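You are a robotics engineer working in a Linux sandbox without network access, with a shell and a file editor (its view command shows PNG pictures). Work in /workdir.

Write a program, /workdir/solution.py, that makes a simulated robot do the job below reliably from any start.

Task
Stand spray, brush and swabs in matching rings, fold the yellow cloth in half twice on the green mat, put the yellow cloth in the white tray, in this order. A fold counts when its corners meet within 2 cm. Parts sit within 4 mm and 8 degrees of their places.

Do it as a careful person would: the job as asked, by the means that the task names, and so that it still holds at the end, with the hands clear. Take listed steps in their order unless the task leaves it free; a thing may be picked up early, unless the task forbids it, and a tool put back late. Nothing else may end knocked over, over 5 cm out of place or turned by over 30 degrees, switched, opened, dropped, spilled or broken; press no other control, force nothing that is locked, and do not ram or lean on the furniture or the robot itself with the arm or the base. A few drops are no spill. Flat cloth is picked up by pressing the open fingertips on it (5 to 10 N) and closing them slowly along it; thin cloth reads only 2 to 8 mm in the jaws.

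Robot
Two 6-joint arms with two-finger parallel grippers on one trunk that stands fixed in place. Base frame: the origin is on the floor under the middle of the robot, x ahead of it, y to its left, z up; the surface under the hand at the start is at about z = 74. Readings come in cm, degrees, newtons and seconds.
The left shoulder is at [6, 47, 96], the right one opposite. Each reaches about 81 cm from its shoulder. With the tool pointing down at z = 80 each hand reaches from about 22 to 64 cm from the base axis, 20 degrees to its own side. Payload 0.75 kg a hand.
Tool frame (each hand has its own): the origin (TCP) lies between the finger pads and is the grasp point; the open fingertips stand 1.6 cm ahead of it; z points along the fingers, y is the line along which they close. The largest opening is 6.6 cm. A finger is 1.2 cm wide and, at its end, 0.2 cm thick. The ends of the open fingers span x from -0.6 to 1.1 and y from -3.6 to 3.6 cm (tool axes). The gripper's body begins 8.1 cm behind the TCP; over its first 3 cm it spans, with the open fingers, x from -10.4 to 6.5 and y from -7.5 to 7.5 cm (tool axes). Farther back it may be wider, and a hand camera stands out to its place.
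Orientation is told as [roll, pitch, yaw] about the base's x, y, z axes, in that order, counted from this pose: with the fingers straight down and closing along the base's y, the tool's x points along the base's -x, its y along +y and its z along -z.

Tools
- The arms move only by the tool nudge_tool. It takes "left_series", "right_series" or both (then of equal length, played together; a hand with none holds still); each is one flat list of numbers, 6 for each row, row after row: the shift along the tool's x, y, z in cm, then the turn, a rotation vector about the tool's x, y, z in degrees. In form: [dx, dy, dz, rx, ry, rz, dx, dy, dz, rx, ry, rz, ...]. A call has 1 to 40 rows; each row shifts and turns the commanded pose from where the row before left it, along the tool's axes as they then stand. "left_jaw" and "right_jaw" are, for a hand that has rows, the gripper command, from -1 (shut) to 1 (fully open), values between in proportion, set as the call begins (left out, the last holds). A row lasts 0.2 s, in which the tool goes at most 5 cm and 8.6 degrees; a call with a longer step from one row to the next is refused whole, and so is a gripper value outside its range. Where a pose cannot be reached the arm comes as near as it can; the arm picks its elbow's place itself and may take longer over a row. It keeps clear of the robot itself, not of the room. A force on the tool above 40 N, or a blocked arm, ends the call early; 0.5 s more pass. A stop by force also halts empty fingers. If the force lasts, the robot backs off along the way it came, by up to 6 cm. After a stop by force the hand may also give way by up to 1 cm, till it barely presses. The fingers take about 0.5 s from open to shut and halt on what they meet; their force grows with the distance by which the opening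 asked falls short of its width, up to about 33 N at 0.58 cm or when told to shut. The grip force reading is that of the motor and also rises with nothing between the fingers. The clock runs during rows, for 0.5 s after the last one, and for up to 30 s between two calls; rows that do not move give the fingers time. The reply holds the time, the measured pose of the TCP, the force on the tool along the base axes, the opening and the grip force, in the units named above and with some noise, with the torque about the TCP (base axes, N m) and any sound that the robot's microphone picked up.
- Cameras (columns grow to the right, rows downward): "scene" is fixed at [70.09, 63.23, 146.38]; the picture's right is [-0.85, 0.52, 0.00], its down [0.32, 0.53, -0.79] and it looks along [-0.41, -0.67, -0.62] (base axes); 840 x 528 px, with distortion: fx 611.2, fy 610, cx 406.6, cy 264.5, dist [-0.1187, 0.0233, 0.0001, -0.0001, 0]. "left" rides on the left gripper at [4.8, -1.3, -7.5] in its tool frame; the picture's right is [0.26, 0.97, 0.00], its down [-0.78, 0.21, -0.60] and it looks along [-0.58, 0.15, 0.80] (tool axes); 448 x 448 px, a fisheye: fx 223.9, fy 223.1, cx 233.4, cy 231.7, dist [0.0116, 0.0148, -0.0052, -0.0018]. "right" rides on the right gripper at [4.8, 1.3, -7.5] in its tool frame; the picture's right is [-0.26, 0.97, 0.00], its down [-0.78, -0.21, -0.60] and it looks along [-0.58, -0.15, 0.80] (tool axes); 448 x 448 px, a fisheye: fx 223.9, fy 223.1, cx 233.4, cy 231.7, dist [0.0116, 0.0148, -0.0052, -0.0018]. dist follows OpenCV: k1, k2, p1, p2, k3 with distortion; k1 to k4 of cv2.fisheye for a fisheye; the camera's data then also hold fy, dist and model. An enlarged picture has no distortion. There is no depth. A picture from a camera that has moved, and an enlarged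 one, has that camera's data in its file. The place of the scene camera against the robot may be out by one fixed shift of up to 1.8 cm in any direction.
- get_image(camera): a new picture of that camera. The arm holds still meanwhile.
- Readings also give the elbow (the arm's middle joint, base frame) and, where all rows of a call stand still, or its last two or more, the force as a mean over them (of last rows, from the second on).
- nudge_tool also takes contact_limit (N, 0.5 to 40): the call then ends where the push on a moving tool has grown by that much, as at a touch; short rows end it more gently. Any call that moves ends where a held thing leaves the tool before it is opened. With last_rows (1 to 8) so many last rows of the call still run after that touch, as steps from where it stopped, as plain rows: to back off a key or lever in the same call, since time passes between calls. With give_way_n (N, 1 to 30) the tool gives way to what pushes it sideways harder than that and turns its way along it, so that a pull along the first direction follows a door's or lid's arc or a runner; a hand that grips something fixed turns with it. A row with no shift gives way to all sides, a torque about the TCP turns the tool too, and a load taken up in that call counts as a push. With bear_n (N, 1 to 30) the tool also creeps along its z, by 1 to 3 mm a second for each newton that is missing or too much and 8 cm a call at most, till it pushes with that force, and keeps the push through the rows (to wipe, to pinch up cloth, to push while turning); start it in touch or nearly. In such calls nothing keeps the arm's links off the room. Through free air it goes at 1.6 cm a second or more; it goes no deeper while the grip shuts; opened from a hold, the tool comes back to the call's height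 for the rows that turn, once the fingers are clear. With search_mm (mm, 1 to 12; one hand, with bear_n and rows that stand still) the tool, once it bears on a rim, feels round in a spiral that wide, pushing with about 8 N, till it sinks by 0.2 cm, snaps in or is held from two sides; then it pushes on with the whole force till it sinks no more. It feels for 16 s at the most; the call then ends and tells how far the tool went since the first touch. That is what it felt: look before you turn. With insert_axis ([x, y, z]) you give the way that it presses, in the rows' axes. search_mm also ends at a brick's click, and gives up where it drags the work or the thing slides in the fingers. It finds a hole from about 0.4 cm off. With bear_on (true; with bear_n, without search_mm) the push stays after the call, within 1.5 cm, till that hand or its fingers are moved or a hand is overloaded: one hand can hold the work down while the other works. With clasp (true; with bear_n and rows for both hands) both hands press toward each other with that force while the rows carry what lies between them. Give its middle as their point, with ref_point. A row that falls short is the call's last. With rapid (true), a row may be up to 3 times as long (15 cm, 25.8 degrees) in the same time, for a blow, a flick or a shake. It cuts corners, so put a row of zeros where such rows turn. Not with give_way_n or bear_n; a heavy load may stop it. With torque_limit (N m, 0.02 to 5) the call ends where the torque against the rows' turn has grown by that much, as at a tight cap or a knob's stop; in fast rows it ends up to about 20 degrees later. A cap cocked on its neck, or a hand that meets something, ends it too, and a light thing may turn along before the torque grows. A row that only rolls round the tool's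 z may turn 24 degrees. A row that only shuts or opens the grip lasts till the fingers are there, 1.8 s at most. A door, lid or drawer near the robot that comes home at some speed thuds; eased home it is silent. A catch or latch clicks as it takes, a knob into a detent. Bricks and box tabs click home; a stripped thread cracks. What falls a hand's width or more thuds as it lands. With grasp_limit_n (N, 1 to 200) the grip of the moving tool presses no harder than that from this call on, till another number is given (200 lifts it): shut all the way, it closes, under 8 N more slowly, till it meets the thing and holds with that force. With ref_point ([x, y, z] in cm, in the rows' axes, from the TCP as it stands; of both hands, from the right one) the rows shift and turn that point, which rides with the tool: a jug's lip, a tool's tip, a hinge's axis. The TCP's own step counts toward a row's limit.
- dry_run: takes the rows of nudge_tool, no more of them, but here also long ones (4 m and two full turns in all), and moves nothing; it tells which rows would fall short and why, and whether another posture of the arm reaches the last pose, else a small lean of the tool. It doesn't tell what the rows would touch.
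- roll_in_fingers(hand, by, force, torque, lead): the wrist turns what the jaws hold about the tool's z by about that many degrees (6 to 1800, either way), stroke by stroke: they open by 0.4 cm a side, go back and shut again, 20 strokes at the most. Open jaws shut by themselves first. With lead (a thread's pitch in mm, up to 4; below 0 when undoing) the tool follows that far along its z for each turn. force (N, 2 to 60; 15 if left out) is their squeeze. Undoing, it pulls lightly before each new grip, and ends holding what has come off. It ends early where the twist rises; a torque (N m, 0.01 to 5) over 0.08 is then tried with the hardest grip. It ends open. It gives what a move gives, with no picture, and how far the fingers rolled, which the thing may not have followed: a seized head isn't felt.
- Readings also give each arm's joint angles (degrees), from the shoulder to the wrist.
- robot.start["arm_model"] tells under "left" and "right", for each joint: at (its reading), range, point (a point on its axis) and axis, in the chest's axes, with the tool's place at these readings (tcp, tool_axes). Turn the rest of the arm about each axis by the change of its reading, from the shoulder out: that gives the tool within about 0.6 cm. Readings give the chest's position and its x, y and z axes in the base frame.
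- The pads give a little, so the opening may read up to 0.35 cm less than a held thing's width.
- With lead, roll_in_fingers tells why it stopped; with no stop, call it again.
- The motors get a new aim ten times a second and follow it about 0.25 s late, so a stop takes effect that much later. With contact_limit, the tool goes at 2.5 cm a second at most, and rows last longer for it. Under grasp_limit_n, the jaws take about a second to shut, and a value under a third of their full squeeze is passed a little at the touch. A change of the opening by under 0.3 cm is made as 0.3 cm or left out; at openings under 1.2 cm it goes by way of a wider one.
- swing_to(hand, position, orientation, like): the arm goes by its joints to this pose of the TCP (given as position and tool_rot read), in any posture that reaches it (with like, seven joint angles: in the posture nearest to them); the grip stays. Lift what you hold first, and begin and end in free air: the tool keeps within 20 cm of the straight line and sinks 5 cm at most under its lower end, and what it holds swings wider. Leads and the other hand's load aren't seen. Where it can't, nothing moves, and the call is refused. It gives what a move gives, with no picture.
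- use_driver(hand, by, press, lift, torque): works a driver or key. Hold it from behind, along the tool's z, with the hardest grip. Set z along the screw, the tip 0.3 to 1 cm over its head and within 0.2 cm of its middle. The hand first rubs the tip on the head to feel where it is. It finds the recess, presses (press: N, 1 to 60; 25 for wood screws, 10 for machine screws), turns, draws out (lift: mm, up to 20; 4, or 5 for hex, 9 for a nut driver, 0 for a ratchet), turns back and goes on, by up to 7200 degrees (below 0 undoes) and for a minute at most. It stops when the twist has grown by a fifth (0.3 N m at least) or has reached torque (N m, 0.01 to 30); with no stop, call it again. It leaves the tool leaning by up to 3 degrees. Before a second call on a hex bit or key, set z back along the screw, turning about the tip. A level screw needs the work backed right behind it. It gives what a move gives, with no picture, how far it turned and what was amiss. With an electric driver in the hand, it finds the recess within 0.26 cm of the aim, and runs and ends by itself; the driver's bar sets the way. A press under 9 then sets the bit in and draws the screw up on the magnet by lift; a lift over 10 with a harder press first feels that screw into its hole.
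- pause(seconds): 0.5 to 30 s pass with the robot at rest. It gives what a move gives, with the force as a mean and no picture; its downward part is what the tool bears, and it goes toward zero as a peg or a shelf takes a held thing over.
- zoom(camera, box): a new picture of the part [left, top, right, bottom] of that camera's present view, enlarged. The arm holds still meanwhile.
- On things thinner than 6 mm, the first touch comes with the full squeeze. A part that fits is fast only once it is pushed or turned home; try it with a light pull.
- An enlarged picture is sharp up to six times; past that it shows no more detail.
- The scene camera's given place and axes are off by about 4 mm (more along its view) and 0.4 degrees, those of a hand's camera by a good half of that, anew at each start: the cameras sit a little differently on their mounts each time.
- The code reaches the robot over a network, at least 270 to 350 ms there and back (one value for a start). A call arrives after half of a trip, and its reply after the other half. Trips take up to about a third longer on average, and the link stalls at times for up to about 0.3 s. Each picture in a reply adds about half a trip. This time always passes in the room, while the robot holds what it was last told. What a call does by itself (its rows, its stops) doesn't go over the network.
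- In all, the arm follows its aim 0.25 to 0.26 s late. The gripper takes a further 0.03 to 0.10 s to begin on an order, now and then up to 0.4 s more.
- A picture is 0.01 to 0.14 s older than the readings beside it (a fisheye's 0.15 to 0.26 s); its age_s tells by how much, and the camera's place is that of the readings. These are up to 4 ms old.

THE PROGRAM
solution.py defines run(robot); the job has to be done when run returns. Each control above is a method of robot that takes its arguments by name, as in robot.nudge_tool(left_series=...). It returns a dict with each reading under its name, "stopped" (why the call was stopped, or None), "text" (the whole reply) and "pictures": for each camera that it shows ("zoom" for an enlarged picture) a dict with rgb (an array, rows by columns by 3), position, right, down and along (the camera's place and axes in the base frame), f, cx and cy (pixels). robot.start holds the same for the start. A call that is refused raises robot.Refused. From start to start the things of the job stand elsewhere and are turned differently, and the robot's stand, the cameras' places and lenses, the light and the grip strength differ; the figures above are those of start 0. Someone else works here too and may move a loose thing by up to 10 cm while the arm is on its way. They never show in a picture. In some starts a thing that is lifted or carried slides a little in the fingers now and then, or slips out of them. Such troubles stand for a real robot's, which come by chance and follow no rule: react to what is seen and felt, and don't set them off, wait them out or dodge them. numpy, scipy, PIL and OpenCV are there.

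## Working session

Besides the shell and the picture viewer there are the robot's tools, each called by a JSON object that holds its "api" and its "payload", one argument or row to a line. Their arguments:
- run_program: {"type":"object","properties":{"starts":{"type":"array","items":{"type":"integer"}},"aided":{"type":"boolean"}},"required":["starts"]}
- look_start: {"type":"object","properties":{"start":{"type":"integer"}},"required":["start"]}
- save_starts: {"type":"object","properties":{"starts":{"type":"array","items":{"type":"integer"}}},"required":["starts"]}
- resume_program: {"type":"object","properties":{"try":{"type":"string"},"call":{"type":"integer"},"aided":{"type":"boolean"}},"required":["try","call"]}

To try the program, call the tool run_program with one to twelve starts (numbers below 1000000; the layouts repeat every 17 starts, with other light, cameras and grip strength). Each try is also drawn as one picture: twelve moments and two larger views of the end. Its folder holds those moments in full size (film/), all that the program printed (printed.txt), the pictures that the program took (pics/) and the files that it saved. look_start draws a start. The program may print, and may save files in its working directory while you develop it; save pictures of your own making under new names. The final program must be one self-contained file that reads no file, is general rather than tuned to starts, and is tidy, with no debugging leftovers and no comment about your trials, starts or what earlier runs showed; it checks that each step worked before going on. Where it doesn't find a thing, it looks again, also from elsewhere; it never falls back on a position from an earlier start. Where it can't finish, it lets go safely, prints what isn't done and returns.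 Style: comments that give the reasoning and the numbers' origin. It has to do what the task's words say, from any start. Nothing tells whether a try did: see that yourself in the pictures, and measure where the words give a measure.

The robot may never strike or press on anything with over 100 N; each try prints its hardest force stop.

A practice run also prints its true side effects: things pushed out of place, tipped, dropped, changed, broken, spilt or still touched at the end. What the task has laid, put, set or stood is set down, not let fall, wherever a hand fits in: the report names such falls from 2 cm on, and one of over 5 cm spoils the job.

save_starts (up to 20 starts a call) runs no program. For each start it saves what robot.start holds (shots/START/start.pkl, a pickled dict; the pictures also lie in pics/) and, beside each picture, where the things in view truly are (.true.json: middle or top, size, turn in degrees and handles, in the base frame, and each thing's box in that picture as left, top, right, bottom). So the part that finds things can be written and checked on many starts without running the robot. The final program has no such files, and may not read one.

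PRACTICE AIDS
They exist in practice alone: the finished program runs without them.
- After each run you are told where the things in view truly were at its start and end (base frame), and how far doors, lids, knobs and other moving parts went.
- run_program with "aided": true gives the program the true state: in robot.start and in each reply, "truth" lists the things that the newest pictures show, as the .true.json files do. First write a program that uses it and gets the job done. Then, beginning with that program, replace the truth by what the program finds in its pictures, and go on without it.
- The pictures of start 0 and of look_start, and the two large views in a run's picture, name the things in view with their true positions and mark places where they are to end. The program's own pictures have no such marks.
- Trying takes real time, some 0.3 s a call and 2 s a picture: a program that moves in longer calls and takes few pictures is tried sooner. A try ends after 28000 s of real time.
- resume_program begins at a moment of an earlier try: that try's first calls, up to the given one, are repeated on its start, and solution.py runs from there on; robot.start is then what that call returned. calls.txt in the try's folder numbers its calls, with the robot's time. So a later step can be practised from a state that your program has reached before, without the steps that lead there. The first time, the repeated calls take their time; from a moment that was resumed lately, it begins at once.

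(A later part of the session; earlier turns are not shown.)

{"api": "run_program", "payload": {
  "starts": [100156,100157,100158,100159,100160,100161,100162,100163,100164,100165,100166,100167],
  "aided": true
}}

```text
start 100156: the program ran to its end; ended at 425 s after 239 calls; force stops 0; side effects: none; picture: runs/089_start100156/film.png
truly, at the start (base frame, cm): screen spray middle [60.0, -22.8, 79.6], turned 149.0 degrees; dust brush middle [60.8, -35.2, 78.2], turned -93.0 degrees; swab tube middle [68.4, -33.7, 78.0], turned -13.0 degrees; yellow cloth middle [45.0, 10.9, 74.3], its own corners [[26.7, 25.9, 74.3], [30.1, -6.2, 74.3], [62.2, -3.5, 74.3], [58.8, 28.6, 74.3]], 100% lying open; green mat top [47.3, 8.0, 74.2], turned 90.0 degrees; white tray top [39.1, -25.0, 74.4], turned 90.0 degrees; minus contact middle [35.6, -83.1, 75.5], turned -90.0 degrees; bridge contact middle [42.2, -83.1, 75.5], turned -90.0 degrees; contact rest middle [44.8, -85.5, 74.5], turned -90.0 degrees; lower battery shell middle [44.8, -64.0, 74.6], turned -90.0 degrees; white tray middle [41.8, -25.0, 75.7], turned -90.0 degrees; upper battery shell middle [56.3, -64.0, 74.7], turned -90.0 degrees; battery cell middle [34.8, -43.0, 75.5], turned -90.0 degrees; battery cell middle [38.8, -43.0, 75.5], turned 90.0 degrees; battery cell middle [42.8, -43.0, 75.5], turned 90.0 degrees
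truly, at the end (base frame, cm): screen spray middle [51.8, -18.6, 80.0], turned 157.0 degrees; dust brush middle [51.9, -25.3, 78.6], turned -56.0 degrees; swab tube middle [52.0, -31.3, 78.4], turned 16.0 degrees; yellow cloth middle [38.2, -25.3, 74.8], its own corners [[45.7, -17.2, 74.5], [45.4, -17.0, 75.0], [45.2, -17.0, 74.8], [45.0, -16.9, 74.6]], 26% lying open; green mat top [47.3, 8.0, 74.2], turned 90.0 degrees; white tray top [39.1, -25.0, 74.4], turned 90.0 degrees; white tray middle [41.8, -25.0, 75.7], turned -90.0 degrees; battery cell middle [34.8, -43.0, 75.5], turned -90.0 degrees; battery cell middle [38.8, -43.0, 75.5], turned 90.0 degrees; battery cell middle [42.8, -43.0, 75.5], turned 90.0 degrees; cell rest middle [44.8, -43.0, 74.5], turned -90.0 degrees; battery cell middle [46.8, -43.0, 75.5], turned -90.0 degrees; port board middle [48.8, 58.8, 75.6], turned -90.0 degrees; battery cell middle [50.8, -43.0, 75.5], turned -90.0 degrees; loudspeaker middle [54.7, 58.8, 75.7], turned -90.0 degrees; battery cell middle [54.8, -43.0, 75.5], turned 90.0 degrees
The job is done.

start 100157: the program ran to its end; ended at 397 s after 226 calls; force stops 0; side effects: none; picture: runs/089_start100157/film.png
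truly, at the start (base frame, cm): screen spray middle [68.1, -14.7, 79.6], turned 152.0 degrees; dust brush middle [72.3, -28.3, 78.2], turned -13.0 degrees; swab tube middle [62.2, -30.9, 78.0], turned -96.0 degrees; yellow cloth middle [45.4, 7.4, 74.3], its own corners [[27.6, 23.0, 74.3], [29.9, -9.2, 74.3], [62.2, -7.6, 74.3], [59.8, 24.7, 74.3]], 100% lying open; green mat top [47.3, 8.0, 74.2], turned 90.0 degrees; white tray top [39.1, -25.0, 74.4], turned 90.0 degrees; white tray middle [41.8, -25.0, 75.7], turned -90.0 degrees; battery cell middle [38.8, -43.0, 75.5], turned 90.0 degrees; battery cell middle [42.8, -43.0, 75.5], turned 90.0 degrees; battery cell middle [34.8, -43.0, 75.5], turned -90.0 degrees; battery cell middle [46.8, -43.0, 75.5], turned -90.0 degrees; cell rest middle [44.8, -43.0, 74.5], turned -90.0 degrees; battery cell middle [50.8, -43.0, 75.5], turned -90.0 degrees; battery cell middle [54.8, -43.0, 75.5], turned 90.0 degrees
truly, at the end (base frame, cm): screen spray middle [52.0, -18.5, 80.0], turned 136.0 degrees; dust brush middle [52.0, -25.1, 78.6], turned 2.0 degrees; swab tube middle [51.9, -31.4, 78.4], turned -74.0 degrees; yellow cloth middle [38.4, -24.0, 74.9], its own corners [[47.2, -16.9, 74.5], [46.7, -17.5, 75.0], [46.5, -16.4, 74.9], [46.6, -17.0, 74.7]], 27% lying open; green mat top [47.3, 8.0, 74.2], turned 90.0 degrees; white tray top [39.1, -25.0, 74.4], turned 90.0 degrees; white tray middle [41.8, -25.0, 75.7], turned -90.0 degrees; battery cell middle [34.8, -43.0, 75.5], turned -90.0 degrees; battery cell middle [38.8, -43.0, 75.5], turned 90.0 degrees; battery cell middle [42.8, -43.0, 75.5], turned 90.0 degrees; cell rest middle [44.8, -43.0, 74.5], turned -90.0 degrees; battery cell middle [46.8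, -43.0, 75.5], turned -90.0 degrees; port board middle [48.8, 58.8, 75.6], turned -90.0 degrees; battery cell middle [50.8, -43.0, 75.5], turned -90.0 degrees; battery cell middle [54.8, -43.0, 75.5], turned 90.0 degrees; loudspeaker middle [54.7, 58.8, 75.7], turned -90.0 degrees
The job is done.

start 100158: the program ran to its end; ended at 414 s after 237 calls; force stops 0; side effects: none; picture: runs/089_start100158/film.png
truly, at the start (base frame, cm): screen spray middle [59.4, -21.9, 79.6], turned -11.0 degrees; dust brush middle [61.1, -36.8, 78.2], turned 155.0 degrees; swab tube middle [58.9, -27.8, 78.0], turned -26.0 degrees; yellow cloth middle [45.3, 7.2, 74.3], its own corners [[26.5, 21.6, 74.3], [31.0, -10.4, 74.3], [63.0, -6.6, 74.3], [58.5, 25.4, 74.3]], 100% lying open; green mat top [47.3, 8.0, 74.2], turned 90.0 degrees; white tray top [39.1, -25.0, 74.4], turned 90.0 degrees; battery cell middle [42.8, -43.0, 75.5], turned 90.0 degrees; battery cell middle [46.8, -43.0, 75.5], turned -90.0 degrees; battery cell middle [38.8, -43.0, 75.5], turned 90.0 degrees; battery cell middle [50.8, -43.0, 75.5], turned -90.0 degrees; cell rest middle [44.8, -43.0, 74.5], turned -90.0 degrees; battery cell middle [34.8, -43.0, 75.5], turned -90.0 degrees; battery cell middle [54.8, -43.0, 75.5], turned 90.0 degrees; white tray middle [41.8, -25.0, 75.7], turned -90.0 degrees; lower battery shell middle [44.8, -64.0, 74.6], turned -90.0 degrees; upper battery shell middle [56.3, -64.0, 74.7], turned -90.0 degrees
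truly, at the end (base frame, cm): screen spray middle [51.9, -18.6, 80.0], turned 59.0 degrees; dust brush middle [52.0, -25.2, 78.6], turned -163.0 degrees; swab tube middle [52.1, -31.4, 78.4], turned -44.0 degrees; yellow cloth middle [38.6, -25.3, 74.9], its own corners [[47.1, -17.8, 74.5], [46.7, -18.4, 74.9], [46.4, -17.8, 74.9], [46.2, -17.7, 74.7]], 26% lying open; green mat top [47.3, 8.0, 74.2], turned 90.0 degrees; white tray top [39.1, -25.0, 74.4], turned 90.0 degrees; white tray middle [41.8, -25.0, 75.7], turned -90.0 degrees; battery cell middle [34.8, -43.0, 75.5], turned -90.0 degrees; battery cell middle [38.8, -43.0, 75.5], turned 90.0 degrees; battery cell middle [42.8, -43.0, 75.5], turned 90.0 degrees; cell rest middle [44.8, -43.0, 74.5], turned -90.0 degrees; battery cell middle [46.8, -43.0, 75.5], turned -90.0 degrees; port board middle [48.8, 58.8, 75.6], turned -90.0 degrees; battery cell middle [50.8, -43.0, 75.5], turned -90.0 degrees; loudspeaker middle [54.7, 58.8, 75.7], turned -90.0 degrees; battery cell middle [54.8, -43.0, 75.5], turned 90.0 degrees
The job is done.

start 100159: the program ran to its end; ended at 544 s after 301 calls; force stops 0; side effects: none; picture: runs/089_start100159/film.png
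truly, at the start (base frame, cm): screen spray middle [67.5, -30.7, 79.6], turned 66.0 degrees; dust brush middle [62.2, -31.6, 78.2], turned 88.0 degrees; swab tube middle [62.9, -17.7, 78.0], turned 175.0 degrees; yellow cloth middle [49.0, 7.6, 74.3], its own corners [[30.0, 21.7, 74.3], [34.9, -10.2, 74.3], [66.9, -6.0, 74.3], [62.0, 26.0, 74.3]], 100% lying open; green mat top [47.3, 8.0, 74.2], turned 90.0 degrees; white tray top [39.1, -25.0, 74.4], turned 90.0 degrees; battery cell middle [38.8, -43.0, 75.5], turned 90.0 degrees; battery cell middle [42.8, -43.0, 75.5], turned 90.0 degrees; battery cell middle [34.8, -43.0, 75.5], turned -90.0 degrees; battery cell middle [46.8, -43.0, 75.5], turned -90.0 degrees; cell rest middle [44.8, -43.0, 74.5], turned -90.0 degrees; battery cell middle [50.8, -43.0, 75.5], turned -90.0 degrees; white tray middle [41.8, -25.0, 75.7], turned -90.0 degrees; battery cell middle [54.8, -43.0, 75.5], turned 90.0 degrees; lower battery shell middle [44.8, -64.0, 74.6], turned -90.0 degrees
truly, at the end (base frame, cm): screen spray middle [52.0, -18.6, 80.0], turned 96.0 degrees; dust brush middle [52.0, -25.3, 78.6], turned 119.0 degrees; swab tube middle [51.9, -31.5, 78.4], turned 179.0 degrees; yellow cloth middle [38.8, -24.9, 74.9], its own corners [[47.0, -17.8, 74.5], [46.8, -17.9, 75.0], [46.8, -17.6, 74.8], [46.5, -17.2, 74.6]], 26% lying open; green mat top [47.3, 8.0, 74.2], turned 90.0 degrees; white tray top [39.1, -25.0, 74.4], turned 90.0 degrees; white tray middle [41.8, -25.0, 75.7], turned -90.0 degrees; battery cell middle [34.8, -43.0, 75.5], turned -90.0 degrees; battery cell middle [38.8, -43.0, 75.5], turned 90.0 degrees; battery cell middle [42.8, -43.0, 75.5], turned 90.0 degrees; cell rest middle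 [44.8, -43.0, 74.5], turned -90.0 degrees; battery cell middle [46.8, -43.0, 75.5], turned -90.0 degrees; port board middle [48.8, 58.8, 75.6], turned -90.0 degrees; battery cell middle [50.8, -43.0, 75.5], turned -90.0 degrees; loudspeaker middle [54.7, 58.8, 75.7], turned -90.0 degrees; battery cell middle [54.8, -43.0, 75.5], turned 90.0 degrees
The job is done.

start 100160: the program ran to its end; ended at 436 s after 238 calls; force stops 0; side effects: none; picture: runs/089_start100160/film.png
truly, at the start (base frame, cm): screen spray middle [66.5, -18.6, 79.6], turned 165.0 degrees; dust brush middle [65.7, -30.4, 78.2], turned -76.0 degrees; swab tube middle [60.9, -41.2, 78.0], turned 7.0 degrees; yellow cloth middle [45.7, 5.7, 74.3], its own corners [[27.6, 21.0, 74.3], [30.5, -11.2, 74.3], [62.7, -9.0, 74.3], [59.8, 23.2, 74.3]], 100% lying open; green mat top [47.3, 8.0, 74.2], turned 90.0 degrees; white tray top [39.1, -25.0, 74.4], turned 90.0 degrees; battery cell middle [42.8, -43.0, 75.5], turned 90.0 degrees; white tray middle [41.8, -25.0, 75.7], turned -90.0 degrees; battery cell middle [38.8, -43.0, 75.5], turned 90.0 degrees; battery cell middle [46.8, -43.0, 75.5], turned -90.0 degrees; battery cell middle [34.8, -43.0, 75.5], turned -90.0 degrees; cell rest middle [44.8, -43.0, 74.5], turned -90.0 degrees; battery cell middle [50.8, -43.0, 75.5], turned -90.0 degrees; battery cell middle [54.8, -43.0, 75.5], turned 90.0 degrees; lower battery shell middle [44.8, -64.0, 74.6], turned -90.0 degrees; upper battery shell middle [56.3, -64.0, 74.7], turned -90.0 degrees
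truly, at the end (base frame, cm): screen spray middle [52.0, -18.7, 80.0], turned 171.0 degrees; dust brush middle [52.0, -25.3, 78.6], turned -46.0 degrees; swab tube middle [51.9, -31.4, 78.4], turned 45.0 degrees; yellow cloth middle [38.8, -24.5, 74.9], its own corners [[46.6, -17.6, 74.5], [47.2, -17.6, 74.8], [46.7, -16.1, 74.8], [46.3, -17.4, 74.6]], 27% lying open; green mat top [47.3, 8.0, 74.2], turned 90.0 degrees; white tray top [39.1, -25.0, 74.4], turned 90.0 degrees; white tray middle [41.8, -25.0, 75.7], turned -90.0 degrees; battery cell middle [34.8, -43.0, 75.5], turned -90.0 degrees; battery cell middle [38.8, -43.0, 75.5], turned 90.0 degrees; battery cell middle [42.8, -43.0, 75.5], turned 90.0 degrees; cell rest middle [44.8, -43.0, 74.5], turned -90.0 degrees; battery cell middle [46.8, -43.0, 75.5], turned -90.0 degrees; port board middle [48.8, 58.8, 75.6], turned -90.0 degrees; battery cell middle [50.8, -43.0, 75.5], turned -90.0 degrees; battery cell middle [54.8, -43.0, 75.5], turned 90.0 degrees; loudspeaker middle [54.7, 58.8, 75.7], turned -90.0 degrees
The job is done.

start 100161: the program ran to its end; ended at 497 s after 288 calls; force stops 0; side effects: none; picture: runs/089_start100161/film.png
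truly, at the start (base frame, cm): screen spray middle [63.2, -22.2, 79.6], turned 116.0 degrees; dust brush middle [67.5, -30.3, 78.2], turned -115.0 degrees; swab tube middle [58.8, -28.6, 78.0], turned 77.0 degrees; yellow cloth middle [46.5, 6.3, 74.3], its own corners [[28.2, 21.4, 74.3], [31.5, -10.8, 74.3], [63.7, -8.2, 74.3], [60.4, 24.0, 74.3]], 100% lying open; green mat top [47.3, 8.0, 74.2], turned 90.0 degrees; white tray top [39.1, -25.0, 74.4], turned 90.0 degrees; white tray middle [41.8, -25.0, 75.7], turned -90.0 degrees; battery cell middle [34.8, -43.0, 75.5], turned -90.0 degrees; battery cell middle [38.8, -43.0, 75.5], turned 90.0 degrees; battery cell middle [42.8, -43.0, 75.5], turned 90.0 degrees; battery cell middle [46.8, -43.0, 75.5], turned -90.0 degrees; cell rest middle [44.8, -43.0, 74.5], turned -90.0 degrees; battery cell middle [50.8, -43.0, 75.5], turned -90.0 degrees; battery cell middle [54.8, -43.0, 75.5], turned 90.0 degrees
truly, at the end (base frame, cm): screen spray middle [52.1, -18.7, 80.0], turned 123.0 degrees; dust brush middle [52.0, -25.3, 78.6], turned -91.0 degrees; swab tube middle [52.0, -31.5, 78.4], turned 63.0 degrees; yellow cloth middle [38.4, -25.9, 74.9], its own corners [[45.8, -17.5, 74.5], [45.6, -17.8, 74.9], [45.0, -17.7, 74.8], [44.8, -17.1, 74.7]], 26% lying open; green mat top [47.3, 8.0, 74.2], turned 90.0 degrees; white tray top [39.1, -25.0, 74.4], turned 90.0 degrees; white tray middle [41.8, -25.0, 75.7], turned -90.0 degrees; battery cell middle [34.8, -43.0, 75.5], turned -90.0 degrees; battery cell middle [38.8, -43.0, 75.5], turned 90.0 degrees; battery cell middle [42.8, -43.0, 75.5], turned 90.0 degrees; cell rest middle [44.8, -43.0, 74.5], turned -90.0 degrees; battery cell middle [46.8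, -43.0, 75.5], turned -90.0 degrees; port board middle [48.8, 58.8, 75.6], turned -90.0 degrees; battery cell middle [50.8, -43.0, 75.5], turned -90.0 degrees; loudspeaker middle [54.7, 58.8, 75.7], turned -90.0 degrees; battery cell middle [54.8, -43.0, 75.5], turned 90.0 degrees
The job is done.

start 100162: the program ran to its end; ended at 408 s after 240 calls; force stops 0; side effects: none; picture: runs/089_start100162/film.png
truly, at the start (base frame, cm): screen spray middle [65.6, -42.1, 79.6], turned 99.0 degrees; dust brush middle [62.4, -29.7, 78.2], turned -149.0 degrees; swab tube middle [59.4, -42.3, 78.0], turned 51.0 degrees; yellow cloth middle [46.4, 0.3, 74.3], its own corners [[29.2, 16.6, 74.3], [30.3, -15.7, 74.3], [62.6, -15.3, 74.3], [61.5, 17.0, 74.3]], 100% lying open; green mat top [47.3, -2.0, 74.2], turned 90.0 degrees; white tray top [39.1, -35.0, 74.4], turned 90.0 degrees; white tray middle [41.8, -35.0, 75.7], turned -90.0 degrees; battery cell middle [38.8, -53.0, 75.5], turned 90.0 degrees; battery cell middle [34.8, -53.0, 75.5], turned -90.0 degrees; battery cell middle [42.8, -53.0, 75.5], turned 90.0 degrees; battery cell middle [46.8, -53.0, 75.5], turned -90.0 degrees; cell rest middle [44.8, -53.0, 74.5], turned -90.0 degrees; battery cell middle [50.8, -53.0, 75.5], turned -90.0 degrees; battery cell middle [54.8, -53.0, 75.5], turned 90.0 degrees
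truly, at the end (base frame, cm): screen spray middle [52.0, -28.6, 80.0], turned 137.0 degrees; dust brush middle [51.9, -35.2, 78.6], turned -170.0 degrees; swab tube middle [51.9, -41.3, 78.4], turned 88.0 degrees; yellow cloth middle [37.3, 8.0, 74.7], its own corners [[44.4, 16.0, 74.3], [44.4, 15.7, 74.5], [46.0, 14.5, 74.4], [43.7, 17.4, 74.3]], 27% lying open; green mat top [47.3, -2.0, 74.2], turned 90.0 degrees; white tray top [39.1, -35.0, 74.4], turned 90.0 degrees; white tray middle [41.8, -35.0, 75.7], turned -90.0 degrees; battery cell middle [34.8, -53.0, 75.5], turned -90.0 degrees; battery cell middle [38.8, -53.0, 75.5], turned 90.0 degrees; battery cell middle [42.8, -53.0, 75.5], turned 90.0 degrees; cell rest middle [44.8, -53.0, 74.5], turned -90.0 degrees; battery cell middle [46.8, -53.0, 75.5], turned -90.0 degrees; port board middle [48.8, 48.8, 75.6], turned -90.0 degrees; battery cell middle [50.8, -53.0, 75.5], turned -90.0 degrees; loudspeaker middle [54.7, 48.8, 75.7], turned -90.0 degrees; battery cell middle [54.8, -53.0, 75.5], turned 90.0 degrees
Stopped: the corners of the second fold don't meet. Not done: fold it in half again; put it in the tray.

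start 100163: the program ran to its end; ended at 430 s after 240 calls; force stops 0; side effects: none; picture: runs/089_start100163/film.png
truly, at the start (base frame, cm): screen spray middle [60.3, -24.6, 79.6], turned 162.0 degrees; dust brush middle [66.1, -20.1, 78.2], turned 82.0 degrees; swab tube middle [71.7, -24.4, 78.0], turned -24.0 degrees; yellow cloth middle [45.5, 6.0, 74.3], its own corners [[27.3, 21.2, 74.3], [30.4, -11.0, 74.3], [62.6, -8.5, 74.3], [59.5, 23.6, 74.3]], 100% lying open; green mat top [47.3, 8.0, 74.2], turned 90.0 degrees; white tray top [39.1, -25.0, 74.4], turned 90.0 degrees; white tray middle [41.8, -25.0, 75.7], turned -90.0 degrees; battery cell middle [34.8, -43.0, 75.5], turned -90.0 degrees; battery cell middle [38.8, -43.0, 75.5], turned 90.0 degrees; battery cell middle [42.8, -43.0, 75.5], turned 90.0 degrees; battery cell middle [46.8, -43.0, 75.5], turned -90.0 degrees; cell rest middle [44.8, -43.0, 74.5], turned -90.0 degrees; battery cell middle [50.8, -43.0, 75.5], turned -90.0 degrees; battery cell middle [54.8, -43.0, 75.5], turned 90.0 degrees
truly, at the end (base frame, cm): screen spray middle [52.0, -18.6, 80.0], turned 171.0 degrees; dust brush middle [51.9, -25.2, 78.6], turned 100.0 degrees; swab tube middle [52.0, -31.3, 78.4], turned 1.0 degrees; yellow cloth middle [39.2, -25.2, 74.9], its own corners [[47.3, -18.0, 74.5], [47.5, -18.3, 74.9], [47.4, -18.0, 74.8], [47.1, -18.0, 74.7]], 26% lying open; green mat top [47.3, 8.0, 74.2], turned 90.0 degrees; white tray top [39.1, -25.0, 74.4], turned 90.0 degrees; white tray middle [41.8, -25.0, 75.7], turned -90.0 degrees; battery cell middle [34.8, -43.0, 75.5], turned -90.0 degrees; battery cell middle [38.8, -43.0, 75.5], turned 90.0 degrees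; battery cell middle [42.8, -43.0, 75.5], turned 90.0 degrees; cell rest middle [44.8, -43.0, 74.5], turned -90.0 degrees; battery cell middle [46.8, -43.0, 75.5], turned -90.0 degrees; port board middle [48.8, 58.8, 75.6], turned -90.0 degrees; battery cell middle [50.8, -43.0, 75.5], turned -90.0 degrees; battery cell middle [54.8, -43.0, 75.5], turned 90.0 degrees; loudspeaker middle [54.7, 58.8, 75.7], turned -90.0 degrees
The job is done.

start 100164: the program ran to its end; ended at 333 s after 193 calls; force stops 0; side effects: none; picture: runs/089_start100164/film.png
truly, at the start (base frame, cm): screen spray middle [61.4, -45.0, 79.6], turned 40.0 degrees; dust brush middle [69.0, -16.5, 78.2], turned 88.0 degrees; swab tube middle [67.9, -31.0, 78.0], turned -88.0 degrees; yellow cloth middle [46.0, 7.0, 74.3], its own corners [[27.6, 22.0, 74.3], [31.1, -10.2, 74.3], [63.3, -7.4, 74.3], [59.8, 24.8, 74.3]], 100% lying open; green mat top [47.3, 8.0, 74.2], turned 90.0 degrees; white tray top [39.1, -25.0, 74.4], turned 90.0 degrees; battery cell middle [46.8, -43.0, 75.5], turned -90.0 degrees; battery cell middle [42.8, -43.0, 75.5], turned 90.0 degrees; battery cell middle [50.8, -43.0, 75.5], turned -90.0 degrees; battery cell middle [38.8, -43.0, 75.5], turned 90.0 degrees; cell rest middle [44.8, -43.0, 74.5], turned -90.0 degrees; battery cell middle [54.8, -43.0, 75.5], turned 90.0 degrees; white tray middle [41.8, -25.0, 75.7], turned -90.0 degrees; battery cell middle [34.8, -43.0, 75.5], turned -90.0 degrees; lower battery shell middle [44.8, -64.0, 74.6], turned -90.0 degrees; upper battery shell middle [56.3, -64.0, 74.7], turned -90.0 degrees
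truly, at the end (base frame, cm): screen spray middle [51.7, -18.9, 80.0], turned 70.0 degrees; dust brush middle [51.7, -25.5, 78.6], turned 117.0 degrees; swab tube middle [51.7, -31.6, 78.4], turned -59.0 degrees; yellow cloth middle [37.7, 14.6, 74.7], its own corners [[44.0, 23.9, 74.3], [49.1, 15.9, 74.3], [47.3, 20.9, 74.3], [43.3, 24.2, 74.4]], 31% lying open; green mat top [47.3, 8.0, 74.2], turned 90.0 degrees; white tray top [38.9, -25.1, 74.4], turned 90.0 degrees; white tray middle [41.6, -25.2, 75.7], turned -90.0 degrees; battery cell middle [34.8, -43.0, 75.5], turned -90.0 degrees; battery cell middle [38.8, -43.0, 75.5], turned 90.0 degrees; battery cell middle [42.8, -43.0, 75.5], turned 90.0 degrees; cell rest middle [44.8, -43.0, 74.5], turned -90.0 degrees; battery cell middle [46.8, -43.0, 75.5], turned -90.0 degrees; port board middle [48.8, 58.8, 75.6], turned -90.0 degrees; battery cell middle [50.8, -43.0, 75.5], turned -90.0 degrees; battery cell middle [54.8, -43.0, 75.5], turned 90.0 degrees; loudspeaker middle [54.7, 58.8, 75.7], turned -90.0 degrees
Stopped: the corners of the second fold don't meet. Not done: fold it in half again; put it in the tray.

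start 100165: the program ran to its end; ended at 503 s after 283 calls; force stops 0; side effects: none; picture: runs/089_start100165/film.png
truly, at the start (base frame, cm): screen spray middle [67.2, -24.3, 79.6], turned -13.0 degrees; dust brush middle [61.3, -25.3, 78.2], turned -84.0 degrees; swab tube middle [62.6, -31.8, 78.0], turned 173.0 degrees; yellow cloth middle [46.0, 10.0, 74.3], its own corners [[29.5, 27.0, 74.3], [29.3, -5.4, 74.3], [61.6, -6.2, 74.3], [61.8, 26.1, 74.3]], 100% lying open; green mat top [47.3, 8.0, 74.2], turned 90.0 degrees; white tray top [39.1, -25.0, 74.4], turned 90.0 degrees; minus contact middle [35.6, -83.1, 75.5], turned -90.0 degrees; bridge contact middle [42.2, -83.1, 75.5], turned -90.0 degrees; contact rest middle [44.8, -85.5, 74.5], turned -90.0 degrees; white tray middle [41.8, -25.0, 75.7], turned -90.0 degrees; lower battery shell middle [44.8, -64.0, 74.6], turned -90.0 degrees
truly, at the end (base frame, cm): screen spray middle [52.0, -18.5, 80.0], turned 20.0 degrees; dust brush middle [52.0, -25.1, 78.6], turned -38.0 degrees; swab tube middle [52.0, -31.2, 78.4], turned -163.0 degrees; yellow cloth middle [38.5, -24.9, 74.9], its own corners [[45.2, -16.8, 74.5], [45.7, -17.1, 74.9], [46.8, -16.2, 74.6], [45.2, -17.5, 74.6]], 28% lying open; green mat top [47.3, 8.0, 74.2], turned 90.0 degrees; white tray top [39.1, -25.0, 74.4], turned 90.0 degrees; white tray middle [41.8, -24.9, 75.7], turned -90.0 degrees; battery cell middle [34.8, -43.0, 75.5], turned -90.0 degrees; battery cell middle [38.8, -43.0, 75.5], turned 90.0 degrees; battery cell middle [42.8, -43.0, 75.5], turned 90.0 degrees; cell rest middle [44.8, -43.0, 74.5], turned -90.0 degrees; battery cell middle [46.8, -43.0, 75.5], turned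 -90.0 degrees; port board middle [48.8, 58.8, 75.6], turned -90.0 degrees; battery cell middle [50.8, -43.0, 75.5], turned -90.0 degrees; loudspeaker middle [54.7, 58.8, 75.7], turned -90.0 degrees; battery cell middle [54.8, -43.0, 75.5], turned 90.0 degrees
The job is done.

start 100166: the program ran to its end; ended at 496 s after 292 calls; force stops 0; side effects: none; picture: runs/089_start100166/film.png
truly, at the start (base frame, cm): screen spray middle [71.4, -23.9, 79.6], turned 0.0 degrees; dust brush middle [58.7, -35.9, 78.2], turned -178.0 degrees; swab tube middle [58.8, -26.3, 78.0], turned -145.0 degrees; yellow cloth middle [50.5, -1.5, 74.3], its own corners [[31.9, 13.1, 74.3], [35.9, -18.9, 74.3], [68.0, -15.5, 74.3], [64.0, 16.5, 74.3]], 100% lying open; green mat top [47.3, -2.0, 74.2], turned 90.0 degrees; white tray top [39.1, -35.0, 74.4], turned 90.0 degrees; white tray middle [41.8, -35.0, 75.7], turned -90.0 degrees; battery cell middle [34.8, -53.0, 75.5], turned -90.0 degrees; battery cell middle [38.8, -53.0, 75.5], turned 90.0 degrees; battery cell middle [42.8, -53.0, 75.5], turned 90.0 degrees; battery cell middle [46.8, -53.0, 75.5], turned -90.0 degrees; cell rest middle [44.8, -53.0, 74.5], turned -90.0 degrees; battery cell middle [50.8, -53.0, 75.5], turned -90.0 degrees; battery cell middle [54.8, -53.0, 75.5], turned 90.0 degrees
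truly, at the end (base frame, cm): screen spray middle [52.0, -28.7, 80.0], turned -22.0 degrees; dust brush middle [51.9, -35.3, 78.6], turned -160.0 degrees; swab tube middle [51.8, -41.5, 78.4], turned 166.0 degrees; yellow cloth middle [38.2, -35.2, 74.9], its own corners [[45.9, -27.0, 74.5], [45.4, -27.5, 75.0], [45.5, -27.2, 74.8], [45.1, -26.6, 74.7]], 26% lying open; green mat top [47.3, -2.0, 74.2], turned 90.0 degrees; white tray top [39.1, -35.0, 74.4], turned 90.0 degrees; white tray middle [41.8, -35.0, 75.7], turned -90.0 degrees; battery cell middle [34.8, -53.0, 75.5], turned -90.0 degrees; battery cell middle [38.8, -53.0, 75.5], turned 90.0 degrees; battery cell middle [42.8, -53.0, 75.5], turned 90.0 degrees; cell rest middle [44.8, -53.0, 74.5], turned -90.0 degrees; battery cell middle [46.8, -53.0, 75.5], turned -90.0 degrees; port board middle [48.8, 48.8, 75.6], turned -90.0 degrees; battery cell middle [50.8, -53.0, 75.5], turned -90.0 degrees; battery cell middle [54.8, -53.0, 75.5], turned 90.0 degrees; loudspeaker middle [54.7, 48.8, 75.7], turned -90.0 degrees
The job is done.

start 100167: the program ran to its end; ended at 547 s after 305 calls; force stops 0; side effects: none; picture: runs/089_start100167/film.png
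truly, at the start (base frame, cm): screen spray middle [63.0, -22.0, 79.6], turned 85.0 degrees; dust brush middle [58.3, -20.8, 78.2], turned 3.0 degrees; swab tube middle [67.3, -28.1, 78.0], turned 127.0 degrees; yellow cloth middle [45.0, 7.6, 74.3], its own corners [[26.7, 22.7, 74.3], [30.0, -9.4, 74.3], [62.2, -6.9, 74.3], [58.9, 25.3, 74.3]], 100% lying open; green mat top [47.3, 8.0, 74.2], turned 90.0 degrees; white tray top [39.1, -25.0, 74.4], turned 90.0 degrees; white tray middle [41.8, -25.0, 75.7], turned -90.0 degrees; battery cell middle [34.8, -43.0, 75.5], turned -90.0 degrees; battery cell middle [38.8, -43.0, 75.5], turned 90.0 degrees; battery cell middle [42.8, -43.0, 75.5], turned 90.0 degrees; battery cell middle [46.8, -43.0, 75.5], turned -90.0 degrees; cell rest middle [44.8, -43.0, 74.5], turned -90.0 degrees; battery cell middle [50.8, -43.0, 75.5], turned -90.0 degrees; battery cell middle [54.8, -43.0, 75.5], turned 90.0 degrees
truly, at the end (base frame, cm): screen spray middle [51.9, -18.6, 80.0], turned 135.0 degrees; dust brush middle [52.0, -25.3, 78.6], turned -49.0 degrees; swab tube middle [51.9, -31.5, 78.4], turned 157.0 degrees; yellow cloth middle [38.8, -24.9, 74.9], its own corners [[46.4, -17.2, 74.5], [47.2, -17.5, 74.8], [47.5, -17.6, 74.6], [44.8, -16.7, 74.6]], 28% lying open; green mat top [47.3, 8.0, 74.2], turned 90.0 degrees; white tray top [39.1, -25.0, 74.4], turned 90.0 degrees; white tray middle [41.8, -25.0, 75.7], turned -90.0 degrees; battery cell middle [34.8, -43.0, 75.5], turned -90.0 degrees; battery cell middle [38.8, -43.0, 75.5], turned 90.0 degrees; battery cell middle [42.8, -43.0, 75.5], turned 90.0 degrees; cell rest middle [44.8, -43.0, 74.5], turned -90.0 degrees; battery cell middle [46.8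, -43.0, 75.5], turned -90.0 degrees; port board middle [48.8, 58.8, 75.6], turned -90.0 degrees; battery cell middle [50.8, -43.0, 75.5], turned -90.0 degrees; battery cell middle [54.8, -43.0, 75.5], turned 90.0 degrees; loudspeaker middle [54.7, 58.8, 75.7], turned -90.0 degrees
The job is done.
```

```bash
cd /workdir; for s in 100162 100164 100167 100165 100160; do echo == $s; grep -E " (SEE|NIP|LAID|lips|STANDS|DRAG1|PINCHED|SHEAR|TOP|top|EVEN|GRIPPED|TRAY|IN WELL|Trouble|text|dragged|rim|touch)" runs/089_start$s/out.txt | grep -v " tray " | cut -c1-170 | tail -42; done
```

```text
== 100162
#137 t=252   touch left 0 [-0.05  0.05 -0.3 ] [-2.0, 2.4, 7.8]
#137 t=252   touch right 0 [-0.06 -0.01 -0.08] [0.4, -1.2, 6.6]
#138 t=255   dragged [-0.4 -0.5] [-0.5  0.1]
#139 t=256   dragged [-0.1 -0.2] [-0.1  0.1]
#140 t=257   dragged [ 0.  -0.1] [-0.   0.1]
#145 t=262 SEE 2 [16.54 32.32] [37.15 -1.13] 4.7
#149 t=266   lips left [ 0.1 -0.7] [-0.   0.6 -0.4 -0.8]
#153 t=270   lips right [ 0.3 -0.4] [ 0.1  0.2 -2.6 -2.8]
#153 t=270 STANDS
#153 t=270 DRAG1 r[ 0.  -1.1]
#157 t=281   touch right 0 [ 0.1   0.07 -0.04] [0.8, 0.5, 7.7]
#158 t=283   dragged [ 0.5 -0. ]
#159 t=284   dragged [ 0.1 -0. ]
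#164 t=289 SEE 2 [16.46 32.04] [37.05 -1.13] 2.6
#168 t=293   lips left [-0.4 -0.8] [ 0.   0.7 -0.4 -1.1]
#172 t=297   lips right [-0.3 -1.5] [-0.1  1.5 -1.8 -4.4]
#172 t=297 DRAG1 l[0.7 0.9] r[0.7 1.1]
#177 t=309   touch left 0 [ 0.02  0.02 -0.22] [-1.5, 3.3, 9.2]
#177 t=309   touch right 0 [ 0.12 -0.06 -0.03] [-0.1, -0.3, 7.6]
#178 t=310   dragged [-0.6 -0.5] [-0.3 -0.2]
#179 t=312   dragged [0.1 0.2] [0. 0.]
#184 t=317 SEE 2 [16.55 32.48] [37.25 -1.08] 5.2
#188 t=321   lips left [ 0.4 -0.6] [-0.   0.5 -0.6 -0.8]
#192 t=325   lips right [ 0.4 -0.2] [ 0.1  0.2 -2.7 -3.2]
#198 t=334   rim [ 0.35 -0.02]
#200 t=339   touch right -16 [0.23 0.09 0.09] [-5.1, -3.6, 7.9]
#206 t=348 PINCHED -16 0.22 d 2.0
#207 t=348 SHEAR (1.8, 2, 30, 4) [ 0.  -0.2] [-0.1 -0.1] [ 0.4 -0.2]
#211 t=360 TOP a [ 0.7 -4.2 -2.5] b [-1.   2.9  1.2] z [0. 0.] max 6.3 c0 [44.4 16.  74.3]
#211 t=360   top [-2.5  1.2  0.6  1.7]
#214 t=363 TOP a [ 0.7 -3.3 -1.9] b [-1.1  1.7 -0.4] z [0.  0.4] max 4.9 c0 [44.4 16.  74.3]
#214 t=363   top [-2.  -0.3  0.6  1.9]
#217 t=366 TOP a [ 0.7 -2.8 -1.6] b [-1.1  0.7 -1.5] z [0.2 0.4] max 3.9 c0 [44.4 16.  74.3]
#217 t=366   top [-1.7 -1.5  0.6  1.9]
#228 t=384 TOP a [ 0.7 -2.7 -1.6] b [-1.2  0.6 -1.5] z [0.2 0.3] max 3.8 c0 [44.4 16.  74.3]
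#228 t=384 EVEN [2.4 0.3 2.2]
#232 t=394   touch left 0 [ 0.13 -0.   -0.54] [0.9, 1.2, 10.9]
#233 t=396   dragged [-0.8 -0.8]
#234 t=398   dragged [-0.1 -0.1]
#239 t=403 TOP a [ 1.5 -1.6 -0.3] b [-0.6  1.5 -0. ] z [0.1 0.2] max 3.7 c0 [44.4 16.  74.3]
#239 t=403 EVEN [ 1.9 -0.6  3.8]
#239 t=403 Trouble the corners of the second fold don't meet
== 100164
#94 t=165 SEE 1 [33.26 32.46] [45.25  6.93] 4.2
#99 t=178   touch left 0 [ 0.09 -0.15 -0.31] [-7.1, 4.8, 10.5]
#99 t=178   touch right 0 [ 0.07 -0.04  0.23] [-10.5, -9.4, 9.1]
#102 t=189 NIP left 4.4 0.08 0.23
#102 t=189 NIP right 4.4 0.07 0.26
#105 t=202 LAID [0.23, 0.26]
#114 t=215 SEE 2 [17.23 33.11] [35.4   6.78] 0.4
#118 t=218   lips left [-0.8 -2.9] [ 0.   2.8  1.8 -3.4]
#122 t=223   lips right [-0.8 -2.7] [-0.   2.7  1.9 -2.9]
#122 t=223 DRAG1 l[0.7 3.1] r[0.7 2.3]
#127 t=234   touch left 0 [-0.17 -0.1  -0.4 ] [-3.3, 3.5, 11.0]
#127 t=234   touch right 0 [0.13 0.2  0.06] [2.9, 2.6, 4.9]
#128 t=236   dragged [-0.5 -0.3] [-0.6  0.1]
#129 t=237   dragged [ 0.  -0.1] [-0.   0.2]
#134 t=242 SEE 2 [16.3 33.3] [36.15  6.83] -0.4
#138 t=246   lips left [-0.5 -0.2] [ 0.4  0.1 -0.7 -0.7]
#142 t=250   lips right [-0.  -0.4] [ 0.1 -0.  -0.8 -0.1]
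#142 t=250 DRAG1 l[0.9 0.3] r[ 0.9 -0. ]
#147 t=262   touch left 0 [ 0.24 -0.08 -0.37] [0.7, 0.0, 8.7]
#147 t=262   touch right 0 [ 0.21 -0.22  0.1 ] [-0.8, -1.1, 8.3]
#148 t=263   dragged [-0.3 -0.8] [ 0.1 -0.4]
#149 t=264   dragged [-0.   0.1] [ 0.2 -0. ]
#154 t=270 SEE 2 [16.44 33.01] [36.35  6.93] 1.0
#158 t=273   lips left [ 0.3 -0.6] [-0.2  0.6 -0.7 -1.3]
#162 t=278   lips right [0.5 0.2] [ 0.5  0.1 -0.9 -0.6]
#168 t=286   rim [ 2.05 -0.01]
#170 t=292   touch right -22 [0.4  0.11 0.18] [-3.6, -4.5, 7.4]
#176 t=300 PINCHED -22 0.23 d 2.2
#177 t=300 SHEAR (1.8, 2, 30, 4) [-0.1 -0. ] [-0.   0.1] [0.5 0.2]
#181 t=310 TOP a [ 0.3 -4.3 -7.8] b [-0.7  3.1  4.9] z [3.3 0.2] max 9.8 c0 [44.  23.9 74.3]
#181 t=310   top [ 0.2 -0.6 -0.   0. ]
#192 t=328 TOP a [ 0.3 -3.1 -8.1] b [-0.7  3.2  5. ] z [0. 0.] max 10.1 c0 [44.  23.9 74.3]
#192 t=328 EVEN [-3.4  3.7  4.8]
#192 t=328 Trouble the corners of the second fold don't meet
== 100167
#168 t=316   dragged [-0.3 -0.4] [-0.3  0.3]
#169 t=317   dragged [-0. -0.] [-0.2  0.2]
#174 t=322 SEE 2 [16.24 32.35] [36.6   6.66] 2.5
#178 t=326   lips left [ 0.3 -0.8] [-0.1  0.7 -0.6 -1.1]
#182 t=331   lips right [ 0.3 -0.5] [ 0.2  0.6 -2.8 -3.7]
#182 t=331 STANDS
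#182 t=331 DRAG1 r[-0.  -1.1]
#186 t=343   touch right 0 [0.1  0.02 0.02] [0.1, -1.2, 8.4]
#187 t=344   dragged [ 0.7 -0.1]
#188 t=345   dragged [ 0.  -0.1]
#193 t=351 SEE 2 [16.3  32.46] [36.55  6.76] 0.8
#197 t=355   lips left [-0.4 -0.8] [ 0.   0.8 -0.6 -1.5]
#201 t=359   lips right [-0.4 -1.9] [-0.2  1.9 -1.2 -4.5]
#201 t=359 DRAG1 l[0.8 0.9] r[0.8 1.5]
#206 t=371   touch left 0 [ 0.16  0.13 -0.26] [-2.1, 2.1, 8.4]
#206 t=371   touch right 0 [-0.01  0.18  0.06] [-1.3, -2.0, 5.6]
#207 t=373   dragged [-0.3 -0.1] [-0.4  0.1]
#208 t=374   dragged [-0. -0.] [-0.1  0.2]
#213 t=379 SEE 2 [16.45 32.47] [36.65  6.71] 2.0
#217 t=383   lips left [ 0.4 -0.5] [-0.2  0.4 -0.5 -0.9]
#221 t=388   lips right [ 0.6 -0.4] [ 0.6  0.4 -3.  -3.6]
#227 t=397   rim [ 0.4  -0.04]
#229 t=403   touch right -20 [0.3  0.25 0.09] [-4.1, -5.7, 7.2]
#235 t=412 PINCHED -20 0.27 d 2.2
#236 t=412 SHEAR (1.8, 2, 30, 4) [ 0.  -0.2] [-0.4  0.2] [ 0.6 -0.4]
#240 t=424 TOP a [ 0.5 -1.3 -1. ] b [-1.1  3.   1.9] z [0.  0.1] max 4.4 c0 [44.2 23.6 74.3]
#240 t=424   top [-1.1  1.8 -1.3  1. ]
#243 t=427 TOP a [ 0.7 -0.6 -0.4] b [-1.5  1.5  0.5] z [0.  0.2] max 3.2 c0 [44.2 23.6 74.3]
#243 t=427   top [-0.5  0.4 -0.5  1. ]
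#246 t=430 TOP a [ 0.7 -0.2 -0.2] b [-1.5  0.2 -0.9] z [0.3 0.5] max 1.9 c0 [44.2 23.6 74.3]
#246 t=430   top [-0.4 -0.9 -0.1  1. ]
#257 t=448 TOP a [ 0.7 -0.2 -0.3] b [-1.6  1.   0.6] z [0.1 0.3] max 2.7 c0 [44.3 23.6 74.3]
#257 t=448 EVEN [0.  0.1 0.1]
#261 t=453 SEE 4 [17.  16.4] [37.25 15.66] 0.0
#267 t=468   rim [0.  0.3]
#269 t=473   touch right 0 [0.18 0.31 0.45] [-4.0, -5.6, 7.9]
#276 t=482 PINCHED 0 0.29 d 1.6
#277 t=482 GRIPPED a [ 0.6 -0.3 -0.3] b [-1.6  1.   0.6] z [0.1 0.3] max 2.8 c0 [44.3 23.6 74.3]
#285 t=505 TRAY a [ 0.5 -0.4 -0.3] b [-1.6  1.1  0.8] z [0.1 0.3] max 2.8 c0 [ 46.4 -17.2  74.5]
#288 t=508 IN WELL [1. 0.]
#292 t=512 TOP a [ 0.5 -0.4 -0.3] b [-1.6  1.1  0.8] z [0.1 0.3] max 2.8 c0 [ 46.4 -17.2  74.5]
#292 t=512 EVEN [-0.1  0.3  0.2]
== 100165
#152 t=279   dragged [-0.3 -0.6] [ 0.2 -0.6]
#153 t=280   dragged [-0.  -0.1] [ 0.1 -0. ]
#158 t=285 SEE 2 [16.39 32.43] [35.95  7.66] 10.3
#162 t=289   lips left [0.2 0.3] [ 0.   0.1 -3.  -2.8]
#166 t=293   lips right [ 0.4 -0.1] [ 0.   0.2 -3.8 -4.4]
#166 t=293 STANDS
#166 t=293 DRAG1 r[ 0.  -1.1]
#170 t=305   touch right 0 [ 0.01 -0.02  0.18] [0.8, -2.0, 6.8]
#171 t=306   dragged [ 0.6 -0. ]
#172 t=307   dragged [ 0.2 -0.1]
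#173 t=308   dragged [ 0.  -0.1]
#178 t=314 SEE 2 [16.25 32.4 ] [35.4   7.51] 7.1
#182 t=318   lips left [-0.2  0.2] [-0.1  0.1 -4.1 -4.2]
#186 t=322   lips right [-0.1 -0.3] [-0.   0.1 -2.8 -2.8]
#192 t=331   rim [0.38 0.15]
#194 t=337   touch right -20 [0.31 0.23 0.33] [-5.3, -6.8, 9.7]
#200 t=345 PINCHED -20 0.28 d 2.2
#201 t=345 SHEAR (1.8, 2, 30, 4) [-0.1 -0.1] [0. 0.] [-0.1 -0.3]
#205 t=357 TOP a [-0.1 -3.2 -3.5] b [0.2 3.7 2.2] z [2.5 2.3] max 5.5 c0 [40.8 24.9 74.3]
#205 t=357   top [-3.9  3.5 -0.1  0.4]
#208 t=360 TOP a [-0.1 -1.1 -1.6] b [0.1 2.1 0.6] z [2.8 2.5] max 3.6 c0 [40.8 24.9 74.3]
#208 t=360   top [-2.3  0.6 -0.   1.6]
#211 t=363 TOP a [-0.1  0.4 -0.4] b [-0.   0.7 -0.9] z [2.6 2.4] max 2.7 c0 [40.8 24.9 74.3]
#211 t=363   top [-1.  -1.  -0.1  1.5]
#214 t=366 TOP a [-0.1  0.6 -0.1] b [-0.1  0.2 -1.4] z [2.8 2.6] max 3.0 c0 [40.8 24.9 74.3]
#214 t=366   top [-0.8 -1.5  0.1  1.5]
#225 t=383 TOP a [-0.1  1.5  0.5] b [-0.1  0.3 -1.4] z [0.4 0.4] max 1.9 c0 [40.8 24.9 74.3]
#225 t=383 EVEN [1.  1.6 1.7]
#229 t=394   touch left 0 [ 0.14 -0.01 -0.37] [-0.4, 0.5, 9.1]
#230 t=396   dragged [-0.5  0. ]
#231 t=397   dragged [-0. -0.]
#236 t=402 TOP a [-0.1  1.1  0.2] b [0.1 1.7 0.2] z [0.1 0.4] max 2.1 c0 [40.8 24.9 74.3]
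#236 t=402 EVEN [-0.1 -0.   0.1]
#240 t=406 SEE 4 [16.4 17.6] [35.   17.26] 0.0
#246 t=423   rim [0.   0.55]
#248 t=428   touch right 0 [0.16 0.12 0.58] [-0.9, -1.4, 5.9]
#254 t=436 PINCHED 0 0.41 d 1.4
#255 t=436 GRIPPED a [-0.2  1.2  0.1] b [0.1 1.7 0.2] z [0.1 0.4] max 2.1 c0 [40.8 24.9 74.3]
#263 t=458 TRAY a [-0.7  0.6 -0.3] b [-0.   1.6  0.5] z [0.1 0.4] max 2.1 c0 [ 45.2 -16.8  74.5]
#266 t=461 IN WELL [1. 0.]
#270 t=465 TOP a [-0.7  0.6 -0.3] b [-0.   1.6  0.5] z [0.1 0.4] max 2.1 c0 [ 45.2 -16.8  74.5]
#270 t=465 EVEN [1.  1.1 1.3]
== 100160
#99 t=181   touch right 0 [ 0.11 -0.05 -0.1 ] [-7.5, -5.8, 11.0]
#102 t=191 NIP left 4.4 -0.21 0.23
#102 t=191 NIP right 4.4 0.11 0.2
#105 t=204 LAID [0.23, 0.2]
#114 t=219 SEE 2 [17.6 33.2] [35.59  6.56] 0.0
#118 t=223   lips left [-0.6 -2.7] [ 0.   2.7  2.1 -2.9]
#122 t=227   lips right [-0.6 -2.6] [ 0.1  2.7  2.6 -2.3]
#122 t=227 DRAG1 l[0.5 2.9] r[0.5 2.3]
#127 t=239   touch left 0 [ 0.13  0.12 -0.44] [-2.5, 2.2, 10.6]
#127 t=239   touch right 0 [ 0.08 -0.01 -0.27] [-0.3, -1.9, 5.7]
#128 t=241   dragged [-0.6 -0.1] [-0.5  0.1]
#129 t=243   dragged [-0.  0.] [-0.1  0.1]
#134 t=248 SEE 2 [16.4 33.2] [36.39  6.66] 0.0
#138 t=252   lips left [-0.4 -0.1] [ 0.   0.2 -0.3 -0.6]
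#142 t=256   lips right [-0.1 -0.3] [ 0.2  0.3 -0.5 -0.5]
#148 t=266   rim [ 0.1  -0.05]
#150 t=272   touch right -24 [0.18 0.13 0.05] [-6.3, -8.6, 11.9]
#156 t=280 PINCHED -24 0.23 d 2.0
#157 t=280 SHEAR (1.8, 2, 30, 4) [-0.  -0.2] [-0.1 -0.1] [-0.1 -0.3]
#161 t=292 TOP a [-0.4 -1.1 -2.3] b [-0.2  2.7  2.8] z [0.8 0.4] max 3.6 c0 [44.1 23.4 74.3]
#161 t=292   top [-2.5  2.8 -1.3 -0. ]
#164 t=296 TOP a [-0.4 -0.2 -1.5] b [-0.4  1.3  1.6] z [0.9 0.6] max 2.3 c0 [44.1 23.4 74.3]
#164 t=296   top [-1.6  1.5 -0.3 -0.2]
#167 t=299 TOP a [-0.3  0.5 -0.7] b [-0.6 -0.7 -0.3] z [0.6 0.5] max 1.3 c0 [44.1 23.4 74.3]
#167 t=299   top [-0.8 -0.2  0.5 -0.2]
#178 t=317 TOP a [-0.3  0.6 -0.7] b [-0.6 -0.7 -0.3] z [0.3 0.5] max 1.4 c0 [44.1 23.4 74.3]
#178 t=317 EVEN [ 1.3 -0.4  1.2]
#182 t=328   touch left 0 [ 0.09  0.07 -0.65] [-0.3, 1.8, 11.1]
#183 t=329   dragged [-0.4 -0.7]
#184 t=330   dragged [-0.1 -0.2]
#185 t=332   dragged [ 0.1 -0. ]
#190 t=336 TOP a [-0.   1.  -0.1] b [-0.3 -0.3  0.1] z [0.3 0.4] max 1.2 c0 [44.1 23.4 74.3]
#190 t=336 EVEN [ 1.2 -0.6  1.2]
#194 t=341 SEE 4 [16.6 17. ] [36.69 16.06] 0.0
#200 t=356   rim [0.  0.1]
#202 t=361   touch right 0 [0.1  0.21 0.09] [-4.7, -7.1, 5.7]
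#209 t=370 PINCHED 0 0.28 d 1.5
#210 t=370 GRIPPED a [-0.   1.  -0.4] b [-0.3 -0.3  0.2] z [0.3 0.4] max 1.5 c0 [44.1 23.4 74.3]
#218 t=392 TRAY a [0.2 1.5 0. ] b [-0.3  0.1  0.6] z [0.3 0.3] max 1.6 c0 [ 46.6 -17.6  74.5]
#221 t=396 IN WELL [1. 0.]
#225 t=399 TOP a [0.2 1.5 0. ] b [-0.3  0.1  0.6] z [0.3 0.3] max 1.6 c0 [ 46.6 -17.6  74.5]
#225 t=399 EVEN [ 1.6 -0.6  1.6]
```

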